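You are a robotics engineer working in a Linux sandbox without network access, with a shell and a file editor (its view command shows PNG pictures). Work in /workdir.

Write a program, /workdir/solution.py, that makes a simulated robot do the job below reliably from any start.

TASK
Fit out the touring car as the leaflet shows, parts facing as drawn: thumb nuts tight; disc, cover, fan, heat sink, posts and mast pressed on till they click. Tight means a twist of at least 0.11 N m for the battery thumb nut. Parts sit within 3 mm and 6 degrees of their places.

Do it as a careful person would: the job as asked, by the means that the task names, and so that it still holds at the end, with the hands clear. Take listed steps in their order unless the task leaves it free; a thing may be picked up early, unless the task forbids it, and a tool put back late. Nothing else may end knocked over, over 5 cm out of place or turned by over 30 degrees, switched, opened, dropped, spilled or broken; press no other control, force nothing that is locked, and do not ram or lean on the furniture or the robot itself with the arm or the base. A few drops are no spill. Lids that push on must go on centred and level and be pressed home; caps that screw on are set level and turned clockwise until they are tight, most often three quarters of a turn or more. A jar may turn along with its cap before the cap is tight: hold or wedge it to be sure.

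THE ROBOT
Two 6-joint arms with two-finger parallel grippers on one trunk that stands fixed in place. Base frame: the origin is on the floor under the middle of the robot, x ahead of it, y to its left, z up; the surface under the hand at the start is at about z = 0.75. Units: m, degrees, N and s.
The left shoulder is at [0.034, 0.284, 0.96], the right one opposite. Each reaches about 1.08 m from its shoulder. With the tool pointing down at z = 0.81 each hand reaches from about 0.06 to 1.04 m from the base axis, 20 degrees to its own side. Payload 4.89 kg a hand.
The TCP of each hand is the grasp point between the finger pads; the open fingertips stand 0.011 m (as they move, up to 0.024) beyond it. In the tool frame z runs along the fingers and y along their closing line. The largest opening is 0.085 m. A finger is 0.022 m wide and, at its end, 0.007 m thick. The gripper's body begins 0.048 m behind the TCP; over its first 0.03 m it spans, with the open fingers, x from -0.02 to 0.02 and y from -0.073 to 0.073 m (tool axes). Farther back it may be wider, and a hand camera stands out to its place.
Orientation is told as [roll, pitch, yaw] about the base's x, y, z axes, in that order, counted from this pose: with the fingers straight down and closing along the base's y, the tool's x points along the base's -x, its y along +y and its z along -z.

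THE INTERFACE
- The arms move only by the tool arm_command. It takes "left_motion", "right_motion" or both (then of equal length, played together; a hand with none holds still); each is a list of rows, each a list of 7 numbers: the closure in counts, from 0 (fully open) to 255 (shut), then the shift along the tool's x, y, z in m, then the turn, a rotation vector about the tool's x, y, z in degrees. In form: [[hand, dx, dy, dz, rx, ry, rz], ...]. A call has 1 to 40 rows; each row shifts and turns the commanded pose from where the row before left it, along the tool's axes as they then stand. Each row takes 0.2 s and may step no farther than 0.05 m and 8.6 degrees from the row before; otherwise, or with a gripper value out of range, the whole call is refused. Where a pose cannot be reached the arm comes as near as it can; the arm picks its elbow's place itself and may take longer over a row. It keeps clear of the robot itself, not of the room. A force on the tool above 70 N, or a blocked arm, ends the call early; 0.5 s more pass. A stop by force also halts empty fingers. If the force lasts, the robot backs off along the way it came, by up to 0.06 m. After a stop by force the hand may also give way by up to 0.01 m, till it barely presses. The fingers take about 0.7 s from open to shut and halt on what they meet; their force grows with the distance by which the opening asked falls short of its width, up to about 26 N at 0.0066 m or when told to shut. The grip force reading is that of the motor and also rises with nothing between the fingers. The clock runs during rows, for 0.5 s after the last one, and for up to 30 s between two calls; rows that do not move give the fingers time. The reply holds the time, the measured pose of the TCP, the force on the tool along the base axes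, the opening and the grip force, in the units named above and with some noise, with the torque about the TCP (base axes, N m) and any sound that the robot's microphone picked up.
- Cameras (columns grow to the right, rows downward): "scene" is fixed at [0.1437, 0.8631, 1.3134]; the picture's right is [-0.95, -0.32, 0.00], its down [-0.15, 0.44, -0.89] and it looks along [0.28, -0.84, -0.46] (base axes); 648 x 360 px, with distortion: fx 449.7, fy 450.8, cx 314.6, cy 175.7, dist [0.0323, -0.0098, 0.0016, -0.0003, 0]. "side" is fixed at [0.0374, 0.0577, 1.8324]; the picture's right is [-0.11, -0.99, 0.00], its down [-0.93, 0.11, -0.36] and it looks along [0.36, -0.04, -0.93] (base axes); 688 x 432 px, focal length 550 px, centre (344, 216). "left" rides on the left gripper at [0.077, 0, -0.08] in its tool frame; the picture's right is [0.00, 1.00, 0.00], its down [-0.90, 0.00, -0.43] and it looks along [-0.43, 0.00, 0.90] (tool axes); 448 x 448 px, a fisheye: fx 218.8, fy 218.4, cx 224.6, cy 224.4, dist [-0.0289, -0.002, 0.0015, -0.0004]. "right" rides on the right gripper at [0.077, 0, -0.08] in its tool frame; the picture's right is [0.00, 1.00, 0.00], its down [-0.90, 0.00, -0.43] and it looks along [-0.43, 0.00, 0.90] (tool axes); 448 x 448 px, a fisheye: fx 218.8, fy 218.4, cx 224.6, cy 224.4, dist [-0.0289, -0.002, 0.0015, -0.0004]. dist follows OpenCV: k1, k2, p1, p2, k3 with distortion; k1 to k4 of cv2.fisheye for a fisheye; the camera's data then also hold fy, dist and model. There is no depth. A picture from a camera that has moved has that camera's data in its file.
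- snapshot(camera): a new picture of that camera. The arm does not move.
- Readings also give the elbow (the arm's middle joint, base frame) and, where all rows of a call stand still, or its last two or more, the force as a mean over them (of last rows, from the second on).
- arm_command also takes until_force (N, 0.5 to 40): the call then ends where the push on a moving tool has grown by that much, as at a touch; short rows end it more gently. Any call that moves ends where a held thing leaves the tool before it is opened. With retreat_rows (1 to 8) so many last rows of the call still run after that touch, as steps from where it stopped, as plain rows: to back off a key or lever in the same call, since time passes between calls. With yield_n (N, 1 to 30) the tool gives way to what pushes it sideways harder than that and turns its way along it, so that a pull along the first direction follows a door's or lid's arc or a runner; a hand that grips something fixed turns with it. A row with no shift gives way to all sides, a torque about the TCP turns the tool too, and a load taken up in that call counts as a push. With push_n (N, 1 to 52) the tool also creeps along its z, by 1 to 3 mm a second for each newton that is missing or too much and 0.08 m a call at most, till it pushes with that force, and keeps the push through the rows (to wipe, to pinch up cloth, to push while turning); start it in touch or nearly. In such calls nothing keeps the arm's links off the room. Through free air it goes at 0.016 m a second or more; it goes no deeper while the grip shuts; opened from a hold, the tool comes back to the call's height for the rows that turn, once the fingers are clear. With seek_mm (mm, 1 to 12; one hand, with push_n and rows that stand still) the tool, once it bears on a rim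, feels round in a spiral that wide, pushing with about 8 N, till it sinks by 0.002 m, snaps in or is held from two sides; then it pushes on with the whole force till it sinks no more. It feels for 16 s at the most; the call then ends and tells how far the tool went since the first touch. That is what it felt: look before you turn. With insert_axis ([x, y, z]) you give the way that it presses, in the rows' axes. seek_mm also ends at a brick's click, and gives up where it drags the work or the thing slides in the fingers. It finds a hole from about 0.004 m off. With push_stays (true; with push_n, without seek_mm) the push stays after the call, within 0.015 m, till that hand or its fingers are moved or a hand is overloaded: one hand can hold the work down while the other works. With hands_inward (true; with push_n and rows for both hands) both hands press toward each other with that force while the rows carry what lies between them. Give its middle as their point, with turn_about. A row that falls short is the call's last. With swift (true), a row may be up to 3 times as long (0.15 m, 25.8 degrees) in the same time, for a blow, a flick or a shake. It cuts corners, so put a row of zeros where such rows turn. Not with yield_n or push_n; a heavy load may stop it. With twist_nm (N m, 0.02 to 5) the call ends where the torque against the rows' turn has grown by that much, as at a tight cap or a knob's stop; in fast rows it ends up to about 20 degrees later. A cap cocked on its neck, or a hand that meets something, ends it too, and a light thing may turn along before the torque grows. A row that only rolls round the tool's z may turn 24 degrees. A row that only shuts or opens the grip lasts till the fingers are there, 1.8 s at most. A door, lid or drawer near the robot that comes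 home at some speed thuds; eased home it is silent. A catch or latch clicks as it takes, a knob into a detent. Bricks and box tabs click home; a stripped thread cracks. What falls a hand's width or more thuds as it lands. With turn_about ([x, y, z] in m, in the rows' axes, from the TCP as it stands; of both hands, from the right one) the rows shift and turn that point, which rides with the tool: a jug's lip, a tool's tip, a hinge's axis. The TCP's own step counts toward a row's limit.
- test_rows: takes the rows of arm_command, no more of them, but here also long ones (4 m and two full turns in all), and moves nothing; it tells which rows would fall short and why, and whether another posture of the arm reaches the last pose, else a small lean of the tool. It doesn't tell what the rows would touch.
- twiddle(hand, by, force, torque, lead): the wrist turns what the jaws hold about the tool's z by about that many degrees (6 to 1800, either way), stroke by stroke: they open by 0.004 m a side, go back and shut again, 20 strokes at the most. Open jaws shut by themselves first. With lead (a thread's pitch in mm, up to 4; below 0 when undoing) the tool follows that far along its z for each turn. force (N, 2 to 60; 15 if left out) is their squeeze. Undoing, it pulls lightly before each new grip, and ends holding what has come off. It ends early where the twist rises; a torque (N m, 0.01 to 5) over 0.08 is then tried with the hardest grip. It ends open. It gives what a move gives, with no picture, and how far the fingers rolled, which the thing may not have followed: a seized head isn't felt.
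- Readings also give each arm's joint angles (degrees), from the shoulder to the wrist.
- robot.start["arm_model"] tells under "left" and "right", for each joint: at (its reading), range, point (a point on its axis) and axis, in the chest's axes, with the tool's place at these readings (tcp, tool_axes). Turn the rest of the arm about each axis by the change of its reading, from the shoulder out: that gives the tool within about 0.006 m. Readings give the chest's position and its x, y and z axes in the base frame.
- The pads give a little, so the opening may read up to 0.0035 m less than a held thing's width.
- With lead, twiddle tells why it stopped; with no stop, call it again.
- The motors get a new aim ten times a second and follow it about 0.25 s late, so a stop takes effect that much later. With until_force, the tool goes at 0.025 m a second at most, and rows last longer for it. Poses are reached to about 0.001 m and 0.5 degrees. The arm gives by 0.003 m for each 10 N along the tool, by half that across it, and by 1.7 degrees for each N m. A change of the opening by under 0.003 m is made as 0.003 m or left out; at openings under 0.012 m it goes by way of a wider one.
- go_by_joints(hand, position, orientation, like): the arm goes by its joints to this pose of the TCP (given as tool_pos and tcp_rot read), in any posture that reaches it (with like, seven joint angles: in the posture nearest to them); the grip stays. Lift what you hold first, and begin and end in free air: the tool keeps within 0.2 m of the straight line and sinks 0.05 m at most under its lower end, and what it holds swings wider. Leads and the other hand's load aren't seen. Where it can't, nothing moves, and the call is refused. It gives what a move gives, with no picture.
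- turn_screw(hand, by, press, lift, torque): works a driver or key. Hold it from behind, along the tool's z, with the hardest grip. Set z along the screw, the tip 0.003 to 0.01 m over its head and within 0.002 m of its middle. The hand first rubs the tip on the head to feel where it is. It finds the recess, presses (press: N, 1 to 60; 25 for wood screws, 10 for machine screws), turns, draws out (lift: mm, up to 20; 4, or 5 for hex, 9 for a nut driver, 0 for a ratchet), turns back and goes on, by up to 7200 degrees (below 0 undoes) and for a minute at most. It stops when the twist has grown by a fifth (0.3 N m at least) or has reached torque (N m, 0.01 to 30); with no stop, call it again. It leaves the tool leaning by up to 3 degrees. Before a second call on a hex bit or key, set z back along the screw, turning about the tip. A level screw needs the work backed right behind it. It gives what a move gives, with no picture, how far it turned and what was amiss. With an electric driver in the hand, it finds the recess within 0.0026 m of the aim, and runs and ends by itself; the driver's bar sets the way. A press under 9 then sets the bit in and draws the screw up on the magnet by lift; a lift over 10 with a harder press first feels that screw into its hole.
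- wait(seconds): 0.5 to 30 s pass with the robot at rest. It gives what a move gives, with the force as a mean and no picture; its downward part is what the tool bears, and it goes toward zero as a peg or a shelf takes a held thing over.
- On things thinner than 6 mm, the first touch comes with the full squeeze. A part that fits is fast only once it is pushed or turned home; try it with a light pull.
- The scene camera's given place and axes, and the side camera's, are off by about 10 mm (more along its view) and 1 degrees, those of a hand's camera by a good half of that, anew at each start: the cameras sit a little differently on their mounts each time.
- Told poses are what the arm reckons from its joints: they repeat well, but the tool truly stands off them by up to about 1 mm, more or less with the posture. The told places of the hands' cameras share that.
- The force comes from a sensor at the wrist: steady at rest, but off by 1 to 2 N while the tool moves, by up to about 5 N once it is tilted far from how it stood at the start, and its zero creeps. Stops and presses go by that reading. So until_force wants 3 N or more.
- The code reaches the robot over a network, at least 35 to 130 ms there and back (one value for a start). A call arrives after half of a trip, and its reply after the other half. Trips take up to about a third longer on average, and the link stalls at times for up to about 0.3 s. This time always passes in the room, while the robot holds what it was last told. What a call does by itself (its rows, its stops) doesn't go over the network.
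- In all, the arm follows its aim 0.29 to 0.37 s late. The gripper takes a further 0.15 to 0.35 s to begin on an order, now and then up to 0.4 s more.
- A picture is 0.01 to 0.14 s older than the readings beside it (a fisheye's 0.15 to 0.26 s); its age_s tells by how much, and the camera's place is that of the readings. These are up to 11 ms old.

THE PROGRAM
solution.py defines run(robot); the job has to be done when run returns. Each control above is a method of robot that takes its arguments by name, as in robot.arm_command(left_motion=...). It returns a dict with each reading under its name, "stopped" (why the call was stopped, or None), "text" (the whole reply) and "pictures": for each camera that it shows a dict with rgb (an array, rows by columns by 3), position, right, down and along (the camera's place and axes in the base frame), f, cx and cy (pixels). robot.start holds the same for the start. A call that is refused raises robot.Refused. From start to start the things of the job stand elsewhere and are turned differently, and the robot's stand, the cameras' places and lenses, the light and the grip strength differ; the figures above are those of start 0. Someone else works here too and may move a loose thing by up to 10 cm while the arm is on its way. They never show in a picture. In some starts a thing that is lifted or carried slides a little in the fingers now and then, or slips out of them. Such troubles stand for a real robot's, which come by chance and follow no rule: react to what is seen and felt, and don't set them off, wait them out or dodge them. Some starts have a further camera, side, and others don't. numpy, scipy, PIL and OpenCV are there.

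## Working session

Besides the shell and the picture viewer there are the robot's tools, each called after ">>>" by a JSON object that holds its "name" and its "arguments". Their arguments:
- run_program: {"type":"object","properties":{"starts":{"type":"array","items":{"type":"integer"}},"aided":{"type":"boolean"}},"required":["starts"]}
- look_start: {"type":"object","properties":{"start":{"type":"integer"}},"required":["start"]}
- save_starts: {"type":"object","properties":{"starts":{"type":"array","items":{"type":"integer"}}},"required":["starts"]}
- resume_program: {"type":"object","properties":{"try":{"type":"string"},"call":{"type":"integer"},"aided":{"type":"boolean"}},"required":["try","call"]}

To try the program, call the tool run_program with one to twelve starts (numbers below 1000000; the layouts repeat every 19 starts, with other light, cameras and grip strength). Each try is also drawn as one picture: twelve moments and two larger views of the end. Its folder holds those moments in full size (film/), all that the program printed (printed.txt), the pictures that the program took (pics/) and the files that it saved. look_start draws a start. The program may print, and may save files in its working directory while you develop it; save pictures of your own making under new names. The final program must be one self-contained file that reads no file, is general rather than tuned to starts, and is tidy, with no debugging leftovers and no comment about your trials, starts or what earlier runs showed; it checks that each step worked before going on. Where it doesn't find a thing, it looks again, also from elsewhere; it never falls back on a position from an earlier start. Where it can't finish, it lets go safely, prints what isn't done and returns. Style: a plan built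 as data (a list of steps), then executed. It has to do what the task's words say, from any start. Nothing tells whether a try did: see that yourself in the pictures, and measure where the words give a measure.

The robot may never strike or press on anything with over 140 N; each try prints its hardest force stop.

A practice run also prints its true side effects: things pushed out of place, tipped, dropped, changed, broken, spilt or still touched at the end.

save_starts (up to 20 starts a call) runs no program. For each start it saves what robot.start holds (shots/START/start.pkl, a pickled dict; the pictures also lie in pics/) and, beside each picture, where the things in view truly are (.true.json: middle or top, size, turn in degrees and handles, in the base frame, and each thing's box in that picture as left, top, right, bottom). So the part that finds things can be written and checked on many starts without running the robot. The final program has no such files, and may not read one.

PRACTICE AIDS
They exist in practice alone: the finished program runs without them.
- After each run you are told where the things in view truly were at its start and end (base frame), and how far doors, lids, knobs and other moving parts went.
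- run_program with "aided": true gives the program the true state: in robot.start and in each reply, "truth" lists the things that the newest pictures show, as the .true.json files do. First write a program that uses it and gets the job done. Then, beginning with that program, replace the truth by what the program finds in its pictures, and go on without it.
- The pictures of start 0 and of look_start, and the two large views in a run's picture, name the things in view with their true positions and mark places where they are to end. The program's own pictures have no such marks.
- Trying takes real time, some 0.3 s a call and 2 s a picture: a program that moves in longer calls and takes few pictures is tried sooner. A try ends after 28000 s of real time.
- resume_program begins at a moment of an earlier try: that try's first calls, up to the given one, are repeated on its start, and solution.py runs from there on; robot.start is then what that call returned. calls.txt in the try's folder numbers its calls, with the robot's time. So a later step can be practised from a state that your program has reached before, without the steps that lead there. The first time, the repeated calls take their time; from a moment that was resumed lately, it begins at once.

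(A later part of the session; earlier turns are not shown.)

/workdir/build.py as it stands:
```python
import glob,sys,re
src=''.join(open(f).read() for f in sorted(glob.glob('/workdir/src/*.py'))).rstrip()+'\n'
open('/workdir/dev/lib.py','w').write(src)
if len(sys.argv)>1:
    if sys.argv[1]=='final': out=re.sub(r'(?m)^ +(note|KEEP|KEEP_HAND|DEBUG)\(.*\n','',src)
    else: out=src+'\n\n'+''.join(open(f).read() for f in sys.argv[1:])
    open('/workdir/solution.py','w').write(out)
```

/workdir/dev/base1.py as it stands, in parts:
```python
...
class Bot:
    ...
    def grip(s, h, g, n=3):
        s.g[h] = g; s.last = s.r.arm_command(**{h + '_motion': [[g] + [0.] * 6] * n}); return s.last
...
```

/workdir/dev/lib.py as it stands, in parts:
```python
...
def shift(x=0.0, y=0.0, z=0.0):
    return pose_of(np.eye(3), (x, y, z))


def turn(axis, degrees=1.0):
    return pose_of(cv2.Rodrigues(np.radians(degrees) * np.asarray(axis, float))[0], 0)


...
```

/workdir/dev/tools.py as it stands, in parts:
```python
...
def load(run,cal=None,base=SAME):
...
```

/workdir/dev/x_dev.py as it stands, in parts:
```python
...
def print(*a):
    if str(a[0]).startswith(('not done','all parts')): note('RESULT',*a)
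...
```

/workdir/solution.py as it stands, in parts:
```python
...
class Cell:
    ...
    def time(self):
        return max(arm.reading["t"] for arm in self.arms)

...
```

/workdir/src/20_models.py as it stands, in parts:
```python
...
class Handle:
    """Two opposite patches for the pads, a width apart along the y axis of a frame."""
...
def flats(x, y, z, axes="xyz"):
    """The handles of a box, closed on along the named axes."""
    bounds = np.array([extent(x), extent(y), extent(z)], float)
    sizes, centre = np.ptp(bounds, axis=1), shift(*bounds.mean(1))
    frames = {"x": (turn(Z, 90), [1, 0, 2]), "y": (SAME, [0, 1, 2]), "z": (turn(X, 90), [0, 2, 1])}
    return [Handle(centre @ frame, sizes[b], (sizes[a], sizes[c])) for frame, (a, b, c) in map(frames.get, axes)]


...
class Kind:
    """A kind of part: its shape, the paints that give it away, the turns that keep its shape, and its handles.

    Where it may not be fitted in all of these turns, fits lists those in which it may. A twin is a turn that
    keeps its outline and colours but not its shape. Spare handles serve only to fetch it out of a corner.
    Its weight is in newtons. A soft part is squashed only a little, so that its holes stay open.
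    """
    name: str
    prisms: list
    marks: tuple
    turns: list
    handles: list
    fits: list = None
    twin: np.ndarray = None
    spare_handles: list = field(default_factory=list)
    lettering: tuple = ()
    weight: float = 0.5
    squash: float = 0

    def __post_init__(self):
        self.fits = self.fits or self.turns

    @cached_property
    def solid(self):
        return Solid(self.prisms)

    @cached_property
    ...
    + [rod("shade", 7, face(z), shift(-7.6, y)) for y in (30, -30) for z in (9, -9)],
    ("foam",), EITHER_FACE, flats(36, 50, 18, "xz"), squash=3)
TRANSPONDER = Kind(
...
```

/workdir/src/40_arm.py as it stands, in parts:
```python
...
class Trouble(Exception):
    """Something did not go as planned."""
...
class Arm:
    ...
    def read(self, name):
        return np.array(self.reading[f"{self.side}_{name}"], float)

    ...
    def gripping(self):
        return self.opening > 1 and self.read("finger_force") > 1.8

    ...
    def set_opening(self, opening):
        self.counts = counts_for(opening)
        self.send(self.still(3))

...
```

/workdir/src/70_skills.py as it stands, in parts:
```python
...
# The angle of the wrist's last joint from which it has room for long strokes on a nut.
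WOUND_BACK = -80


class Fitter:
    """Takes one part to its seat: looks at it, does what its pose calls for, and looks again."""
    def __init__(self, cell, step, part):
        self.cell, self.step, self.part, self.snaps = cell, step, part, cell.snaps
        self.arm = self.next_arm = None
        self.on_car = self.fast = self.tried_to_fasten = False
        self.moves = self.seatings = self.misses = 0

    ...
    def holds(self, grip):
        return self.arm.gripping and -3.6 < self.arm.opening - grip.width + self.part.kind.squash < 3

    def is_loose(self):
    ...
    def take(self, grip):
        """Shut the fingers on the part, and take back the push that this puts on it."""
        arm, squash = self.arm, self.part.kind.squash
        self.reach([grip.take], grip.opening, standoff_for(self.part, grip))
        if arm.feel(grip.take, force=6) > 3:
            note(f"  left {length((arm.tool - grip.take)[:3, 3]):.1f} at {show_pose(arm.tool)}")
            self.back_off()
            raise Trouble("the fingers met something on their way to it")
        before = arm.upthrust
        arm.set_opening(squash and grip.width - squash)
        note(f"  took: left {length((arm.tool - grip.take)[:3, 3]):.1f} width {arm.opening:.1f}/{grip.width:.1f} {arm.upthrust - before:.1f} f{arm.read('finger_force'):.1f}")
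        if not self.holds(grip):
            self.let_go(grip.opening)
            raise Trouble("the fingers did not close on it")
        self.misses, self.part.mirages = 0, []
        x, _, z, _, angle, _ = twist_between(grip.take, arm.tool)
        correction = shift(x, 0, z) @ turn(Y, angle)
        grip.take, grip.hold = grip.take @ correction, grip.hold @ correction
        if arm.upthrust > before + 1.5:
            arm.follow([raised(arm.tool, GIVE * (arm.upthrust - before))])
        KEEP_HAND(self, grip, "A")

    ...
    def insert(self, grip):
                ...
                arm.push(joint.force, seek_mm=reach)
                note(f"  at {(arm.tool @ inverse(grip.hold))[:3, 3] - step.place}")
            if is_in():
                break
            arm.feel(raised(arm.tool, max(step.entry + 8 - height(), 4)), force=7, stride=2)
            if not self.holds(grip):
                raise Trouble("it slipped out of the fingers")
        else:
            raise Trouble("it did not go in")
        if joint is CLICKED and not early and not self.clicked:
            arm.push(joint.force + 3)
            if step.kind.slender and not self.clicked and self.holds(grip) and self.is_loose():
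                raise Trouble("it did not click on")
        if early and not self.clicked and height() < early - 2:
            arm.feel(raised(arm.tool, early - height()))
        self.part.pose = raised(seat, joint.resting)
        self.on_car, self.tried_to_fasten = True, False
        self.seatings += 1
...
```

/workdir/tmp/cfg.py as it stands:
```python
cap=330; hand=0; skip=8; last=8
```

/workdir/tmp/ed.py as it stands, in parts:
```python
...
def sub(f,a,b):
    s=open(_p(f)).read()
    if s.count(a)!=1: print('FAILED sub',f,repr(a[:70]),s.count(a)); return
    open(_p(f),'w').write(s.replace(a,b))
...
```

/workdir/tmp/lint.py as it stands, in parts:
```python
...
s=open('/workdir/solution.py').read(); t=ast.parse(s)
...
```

```bash
cd /workdir && PYTHONPATH=tmp python3 - <<'E'
from ed import *
sub('70_skills.py','''        return self.arm.gripping and -3.6 < self.arm.opening - grip.width + self.part.kind.squash < 3
''','''        squash = 15 if self.part.kind.soft else 3.6
        return self.arm.gripping and -squash < self.arm.opening - grip.width < 3
''')
sub('70_skills.py','''        arm.set_opening(squash and grip.width - squash)
''','''        arm.set_opening(grip.width - LIGHT_SQUEEZE if self.part.kind.soft and self.refused and grip.seats else 0)
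''')
sub('70_skills.py','''        """Shut the fingers on the part, and take back the push that this puts on it."""
        arm, squash = self.arm, self.part.kind.squash
''','''        """Shut the fingers on the part, and take back the push that this puts on it.

        A soft part that would not go in is squeezed only lightly, so that its holes stay open.
        """
        arm = self.arm
''')
sub('70_skills.py','''self.on_car = self.fast = self.tried_to_fasten = False''','''self.on_car = self.fast = self.tried_to_fasten = self.refused = False''')
sub('70_skills.py','''        else:
            raise Trouble("it did not go in")''','''        else:
            self.refused = True
            raise Trouble("it did not go in")''')
sub('70_skills.py','''WOUND_BACK = -80
''','''WOUND_BACK = -80
# How far a light grip squashes a soft part.
LIGHT_SQUEEZE = 4
''')
sub('40_arm.py','''self.read("finger_force") > 1.8''','''self.read("finger_force") > 1.2''')
sub('20_models.py','''    Its weight is in newtons. A soft part is squashed only a little, so that its holes stay open.
''','''    Its weight is in newtons.
''')
sub('20_models.py','''    squash: float = 0
''','''    soft: bool = False
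''')
sub('20_models.py','''flats(36, 50, 18, "xz"), squash=3)''','''flats(36, 50, 18, "xz"), soft=True,
    spare_handles=[Handle(shift(-5, 50 * side) @ turn(Z, 90 + 12.5 * side), 29, (12, 18)) for side in (1, -1)])''')
E
grep -n "^CAR\|^DECK" -A16 src/20_models.py | head -60; cat tmp/t1.py; ls runs/028_start1016/keep | tail -5; grep -v "^.* > \(push\)" runs/031_start198/log.txt | sed -n 14,30p | cut -c1-170
```

```text
228:CAR = Solid(car_prisms(), step=2)
229-FIXTURES = Solid(rim("cream", 37.4, 51.4, BAY_WALL, (0, 6), shift(-254, -51))
230-                 + [rod("cream", 6, (0, 5), shift(x, y)) for x in (265, 345) for y in (123, 173)])
231-BIN = Solid([box("white", (420, 690), (-355, 11), (TABLE_TOP, 80)), box("teal", (445, 670), (-335, -10), (80, 110))],
232-            step=6)
233-LEAFLET = Solid([box("white", 420, (0, 297), (-3, 0), shift(z=1) @ turn(Z, 180) @ turn(X, 61)),
234-                 box("white", 420, (-194, -4), (-3, 0))], step=6)
235-WALL = Solid([box("white", (WALL_X - 1, WALL_X), (-600, 400), (TABLE_TOP, 400))], step=10)
236-BOARD_TOP = Solid([box("board", *BOARD, (-0.1, 0))], step=6)
237-BAY_TOPS = Solid(
238-    [box(paint, long + BAY_PLAY + grow, wide + BAY_PLAY + grow, (top - 0.1, top + lift), shift(x, y))
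239-     for x, y, long, wide, top in BAYS for paint, grow, lift in (("steel", 2 * BAY_WALL, 0), ("dark", 0, 0.02))],
240-    step=3)
241-WHEELS = Solid([prism for prism in CAR.prisms if prism.corners[..., 2].max() > 62])
242-
243-
244-def within(points, bounds, margin=0.0):
from fake import *
import lib; lib.note=lambda *a:None
def cell_at(run,call):
    V,S,p,D=kept(run,call); c=Cell(FakeRobot(run),S)
    for a in c.arms: a.base,a.mount=D['arms'][a.side]
    for a in c.arms[::-1]: c.park(a)
    T=logged_pose(run,int(D['file'][-14:-10]))
    if T is not None: p.pose=T
    return c,p
def seat_of(st): return OnSeat(st.kind,st.seat,st.joint.resting+np.linspace(0,st.early,3 if st.early else 1))
if __name__=='__main__':
  for x in sys.argv[1:]:
    run,call=x.split(':'); c,p=cell_at(run,call); st=[s for s in PLAN if s.kind is p.kind][0]; pl=c.planners[c.nearest_arm(p.place)]
    t=time.time(); g=find_grip(pl,p,seat_of(st),0); t1=time.time()
    if g is None: print(x,'NONE'); continue
    w=pl.way_out(p,g)
    print(x,p.kind.name,p.place.round(),'seats',g.seats,'c%.1f'%g.cost,g.leads_on,show_pose(g.goal),'out',[tuple((o-g.take)[:3,3].round().astype(int).tolist()) for o in w[::-3][::-1]],'lean %.0f'%slant(g.take[:3,2]),'%.1f %.1f'%(t1-t,time.time()-t1))
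0234_close.pkl
0246_close.pkl
pal.pkl
start.pkl
step08.pkl
114 167   misfit 132.1 -28.7 6.7 
120 167   grip left seats=True c2.5 1/0 w36+10/10 to [191.6   0.   43. ] [0. 0. 0.]
126 179   took: left 0.6 width 32.0/36.0 0.7 f2.9
126 179   out [-40.3  28.   76. ]
127 180       > until_force=5.0 z=36.6 F=[-0. -1.  0.] w=32.0 TOUCH 
130 186   TROUBLE it did not come free 
141 200   seen 0.66 odds 0.8 [129.1 116.9   9.2] [ 0. -1. -7.]
141 200   misfit 132.5 -28.8 6.7 
147 200   grip left seats=True c2.7 1/0 w36+10/10 to [191.6   0.   43. ] [0. 0. 0.]
153 216   took: left 0.9 width 33.7/36.0 1.7 f2.6
154 217   out [-39.7  28.   76. ]
155 219       > until_force=5.0 z=37.2 F=[ 0. -0. -0.] w=33.7 the held thing left the tool 
158 224   TROUBLE it did not come free 
171 247   seen 0.00 odds -0.1 [122.  124.2   9.4] [ 0. -0. -6.]
192 272   seen 0.24 odds 0.4 [-30.4  69.    8.5] [ -0.   4. -90.]
213 294   seen 0.75 odds 0.6 [121.9 124.3   9.7] [ 0. -0. -6.]
213 294   misfit 142.5 -28.3 6.4 
```

```bash
cd /workdir && sed -n '/^def car_prisms/,/^CAR/p' src/20_models.py; a=""; for s in 1016 193 198 1023 1009 1010 1013 1014 201 1015; do c=$(ls runs/028_start$s/keep/*close* | tail -1 | sed 's/.*\/0*\([0-9]*\)_close.*/\1/'); a="$a 028_$s:$c"; done; echo $a; ./py tmp/t1.py $a
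```

```text
def car_prisms():
    prisms = [box("stand", 174, 126, (0, DECK_TOP)), box("stand", (-156, 190), 30, (0, 26)),
              box("stand", (170, 190), 66, (0, 26)),
              box("dark", 200, 116, (26, DECK_TOP)), box("dark", (-156, 170), 46, (26, DECK_TOP)),
              slab("dark", mirrored([(196, 42), (192, 51), (182, 52), (167, 38)]), (26, DECK_TOP)),
              box("dark", (-158, -139), 72, (72, 75.5)),
              rod("blue", 5, 220, shift(0, 3, 34.3) @ ALONG_X), rod("steel", 4.5, (DECK_TOP, 38.8), shift(-87, -49))]
    for x, y, long, wide, top in BAYS:
        prisms += rim("steel", long + BAY_PLAY, wide + BAY_PLAY, BAY_WALL, (DECK_TOP, top), shift(x, y))
    for side in (1, -1):
        prisms += [rod("steel", 6.4, (DECK_TOP, 60), shift(184, side * 30)),
                   rod("steel", 6.4, (75.5, 85.2), shift(-150, side * 28)),
                   rod("blue", 8.5, (DECK_TOP, 54), shift(side * 60, -33)),
                   rod("steel", 4.5, (54, 68), shift(side * 60, -33)),
                   box("dark", (side * 110, side * 145), 36, (DECK_TOP, 64)),
                   box("dark", (side * 134, side * 139), 76, (64, 89.3)),
                   slab("dark", mirrored([(147, 20), (135, 69), (108, 69)]), (26, 38), turn(Z, 90 - 90 * side)),
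                   box("dark", (side * 120, side * 138), 138, (38, 67))]
        for end in (1, -1):
            prisms += [box("stand", (end * 99, end * 106), (side * 26, side * 44), (0, DECK_TOP)),
                       rod("dark", 63, (side * 69, side * 93), shift(end * 128, 0, 50.3) @ ALONG_Y),
                       rod("dark", 15, 54, shift(end * 124, side * 42, 62) @ turn((side * 20, -end * 14, 0)))]
    return prisms


CAR = Solid(car_prisms(), step=2)
028_1016:246 028_193:216 028_198:218 028_1023:217 028_1009:237 028_1010:217 028_1013:217 028_1014:275 028_201:245 028_1015:322
028_1016:246 foam bumper [220.  -0.   9.] seats False c5.1 False [290.   -26.     9.35] rot [ 0.   0.  17.5] out [(0, 0, 0), (0, 0, 12), (0, 0, 24), (0, 0, 36), (0, 0, 48)] lean 0 13.7 0.0
028_193:216 foam bumper [223.   0.  10.] seats False c5.5 False [270.    14.     9.35] rot [  0.    0.  -17.5] out [(0, 0, 0), (0, 0, 12), (0, 0, 24), (0, 0, 36), (0, 0, 48)] lean 0 13.4 0.0
028_198:218 foam bumper [220.   1.  10.] seats False c5.1 False [260.   -26.     9.35] rot [ 0.   0.  17.5] out [(0, 0, 0), (0, 0, 12), (0, 0, 24), (0, 0, 36), (0, 0, 48)] lean 1 11.7 0.0
028_1023:217 foam bumper [192.   0.  38.] seats False c7.3 False [310.     4.     9.35] rot [180.   0.  -0.] out [(0, 0, 0), (4, 12, 0), (8, 24, 0), (20, 36, 0), (24, 40, 12), (24, 40, 24), (24, 40, 36), (24, 40, 48)] lean 30 25.9 0.1
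028_1009:237 foam bumper [218.   1.   9.] seats False c5.3 False [300.   -16.     9.35] rot [ 0.   0.  47.5] out [(0, -8, 0), (0, -16, 12), (4, -24, 24), (4, -24, 36), (4, -24, 48)] lean 0 9.5 0.3
028_1010:217 foam bumper [219.  -1.   9.] seats False c5.5 False [270.    14.     9.35] rot [180.    0.  -17.5] out [(0, 0, 0), (0, 0, 12), (0, 0, 24), (0, 0, 36), (0, 0, 48)] lean 1 12.4 0.0
028_1013:217 foam bumper [223.   2.   9.] seats False c5.2 False [250.   -26.     9.35] rot [ 0.   0.  42.5] out [(0, 0, 0), (0, 0, 12), (0, 0, 24), (0, 0, 36), (0, 0, 48)] lean 0 13.7 0.0
028_1014:275 foam bumper [218.   0.   9.] seats False c6.2 False [250.    14.     9.35] rot [-180.    -0.    72.5] out [(0, 0, 0), (0, 0, 12), (0, 0, 24), (0, 0, 36), (0, 0, 48)] lean 0 19.8 0.0
028_201:245 foam bumper [219.   0.   9.] seats False c5.1 False [260.   -26.     9.35] rot [ 0.   0.  17.5] out [(0, 0, 0), (0, 0, 12), (0, 0, 24), (0, 0, 36), (0, 0, 48)] lean 0 12.7 0.0
028_1015:322 foam bumper [223.  -0.   9.] seats False c5.1 False [260.   -26.     9.35] rot [ 0.   0.  17.5] out [(0, 0, 0), (0, 0, 12), (0, 0, 24), (0, 0, 36), (0, 0, 48)] lean 0 12.1 0.0
```

```bash
cd /workdir && ls runs/028_start1016/keep runs/028_start193/keep | head -30; cat > tmp/mkstep.py <<'E'
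import pickle,sys,re
run,call,step=sys.argv[1],int(sys.argv[2]),int(sys.argv[3])
d='/workdir/runs/%s_start%s/'%tuple(run.split('_'))
D=pickle.load(open(d+'keep/%04d_close.pkl'%call,'rb'))
t=float([l for l in open(d+'calls.txt') if l.split()[0]==str(call)][0].split()[1])
D={k:v for k,v in D.items() if k not in('views','truth')}; D.update(step=step,t=t,calls=call)
pickle.dump(D,open(d+'keep/step%02dx.pkl'%step,'wb')); print(t)
E
python3 tmp/mkstep.py 028_1016 174 8; echo "cap=520; hand=0; skip=8; last=8" > tmp/cfg.py; python3 build.py dev/x_dev.py
```

```text
runs/028_start1016/keep:
0103_survey.pkl
0114_close.pkl
0143_close.pkl
0174_close.pkl
0186_close.pkl
0198_close.pkl
0210_close.pkl
0222_close.pkl
0234_close.pkl
0246_close.pkl
pal.pkl
start.pkl
step08.pkl

runs/028_start193/keep:
0103_survey.pkl
0114_close.pkl
0144_close.pkl
0156_close.pkl
0168_close.pkl
0180_close.pkl
0192_close.pkl
0204_close.pkl
0216_close.pkl
pal.pkl
start.pkl
step08.pkl
243.7
```

>>> {"name": "resume_program", "arguments": {"try": "028_start1016", "call": 174, "aided": true}}

```text
start 1016: the program ran to its end; ended at 358 s after 69 calls; force stops 0; side effects: none; picture: runs/032_start1016/film.png
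truly, at the start (base frame, m): car servo middle [0.695, 0.319, 0.77], turned 43.0 degrees; car receiver middle [0.692, 0.136, 0.758], turned -65.0 degrees; car speed controller middle [0.68, 0.223, 0.766], turned -105.0 degrees; car motor middle [0.467, -0.227, 0.784], turned -180.0 degrees; race battery middle [0.354, -0.297, 0.778], turned 125.0 degrees; battery strap middle [0.38, -0.143, 0.772], turned -111.0 degrees; foam bumper middle [0.322, 0.228, 0.768], turned -178.0 degrees; bumper plate middle [0.399, -0.007, 0.772], turned -154.0 degrees; lap transponder middle [0.297, -0.151, 0.756], turned 75.0 degrees; servo disc middle [0.317, 0.323, 0.754], turned 162.0 degrees; receiver cover middle [0.483, 0.365, 0.772], turned -116.0 degrees; cooling fan middle [0.434, 0.171, 0.771], turned 1.0 degrees; motor heat sink middle [0.676, -0.337, 0.758], turned 47.0 degrees; battery thumb nut middle [0.467, -0.18, 0.771], turned 103.0 degrees; battery thumb nut middle [0.68, -0.12, 0.755], turned 90.0 degrees; body shell post middle [0.42, 0.29, 0.789], turned -90.0 degrees
truly, at the end (base frame, m): car servo middle [0.695, 0.319, 0.77], turned 43.0 degrees; car receiver middle [0.692, 0.136, 0.758], turned -65.0 degrees; car speed controller middle [0.68, 0.223, 0.766], turned -105.0 degrees; car motor middle [0.467, -0.227, 0.784], turned -180.0 degrees; race battery middle [0.354, -0.297, 0.778], turned 125.0 degrees; battery strap middle [0.38, -0.143, 0.772], turned -111.0 degrees; foam bumper middle [0.543, 0.217, 0.804], turned -90.0 degrees; bumper plate middle [0.399, -0.007, 0.772], turned -154.0 degrees; lap transponder middle [0.297, -0.151, 0.756], turned 75.0 degrees; servo disc middle [0.317, 0.323, 0.754], turned 162.0 degrees; receiver cover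 middle [0.483, 0.365, 0.772], turned -116.0 degrees; cooling fan middle [0.434, 0.171, 0.771], turned 1.0 degrees; motor heat sink middle [0.676, -0.337, 0.758], turned 47.0 degrees; battery thumb nut middle [0.467, -0.18, 0.771], turned 103.0 degrees; battery thumb nut middle [0.68, -0.12, 0.755], turned 90.0 degrees; body shell post middle [0.42, 0.29, 0.789], turned -90.0 degrees
```

```bash
cd /workdir; ls runs | tail -2; grep -v "^.* > \(until\)" runs/032_*/log.txt | cut -c1-170 | grep -v "near"
```

```text
031_start201
032_start1016
0 0 resumed /workdir/runs/028_start1016/keep/step08x.pkl
174 0 missing []
174 0 motor
174 0 speed controller
174 0 receiver
174 0 servo
174 0 heat sink
174 0 fan
174 0 cover
174 0 disc
174 0 foam bumper
183 253   seen 0.67 odds 1.4 [220.5  -0.3   9. ] [ -0.  -1. 180.]
183 253   misfit 28.9 -29.0 179.2 
189 253   grip left seats=False c5.2 1/0 w29+10/10 to [290.  -26.    9.4] [  0.   0. -18.]
195 278   took: left 1.1 width 18.4/29.0 -0.4 f37.8
199 291   down: left 0.6
211 307   seen 0.64 odds 1.3 [289.2 -25.5   8.8] [  0.  -0. -16.]
211 307   misfit 100.8 -29.2 15.7 
217 307   grip left seats=True c2.3 0/0 w36+10/10 to [191.6   0.   48. ] [0. 0. 0.]
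223 318   took: left 0.5 width 24.0/36.0 2.7 f36.0
229 330   at [ 0.2 -0.6 30.8] w24.0 f35.7
230 340       > push_n=10 seek_mm=3 z=59.3 F=[0. 0. 1.] w=36.0 it sank and bears again, or is held from two sides 
230 340   at [ 0.3  0.1 -1.2]
243 358   seen 0.58 odds 0.7 [192.    0.4  38. ] [-0.  1.  0.]
243 358   misfit 0.6 -0.0 0.7 
243 358 transponder
243 358 halted
243 358 end cpu 20 ['164096', '129772']
```

```bash
cd /workdir && echo "cap=3500; hand=0" > tmp/cfg.py && rm -rf src_v9a && cp -r src src_v9
python3 build.py final && python3 tmp/lint.py; awk 'length>120' solution.py | head; grep -n "note(\|KEEP\|DEBUG\|PROBE\|traceback" solution.py; wc solution.py; cp solution.py final_v9.py; python3 -c "
import importlib.util,time
t=time.time(); s=importlib.util.spec_from_file_location('s','solution.py'); m=importlib.util.module_from_spec(s); s.loader.exec_module(m); print('import ok',time.time()-t)"; free -m; df -h /workdir | tail -1
```

```text
unused globals {'run'}
unused local find_leaflet {'row'}
unused def __post_init__
unused local pose {'hold'}
unused def __str__
attrs never read set()
  2540  14691 122338 solution.py
import ok 0.38310790061950684
               total        used        free      shared  buff/cache   available
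Mem:            3984         426        3405          13         433        3557
Swap:              0           0           0
/dev/vda        252G   15G   67G  19% /
```

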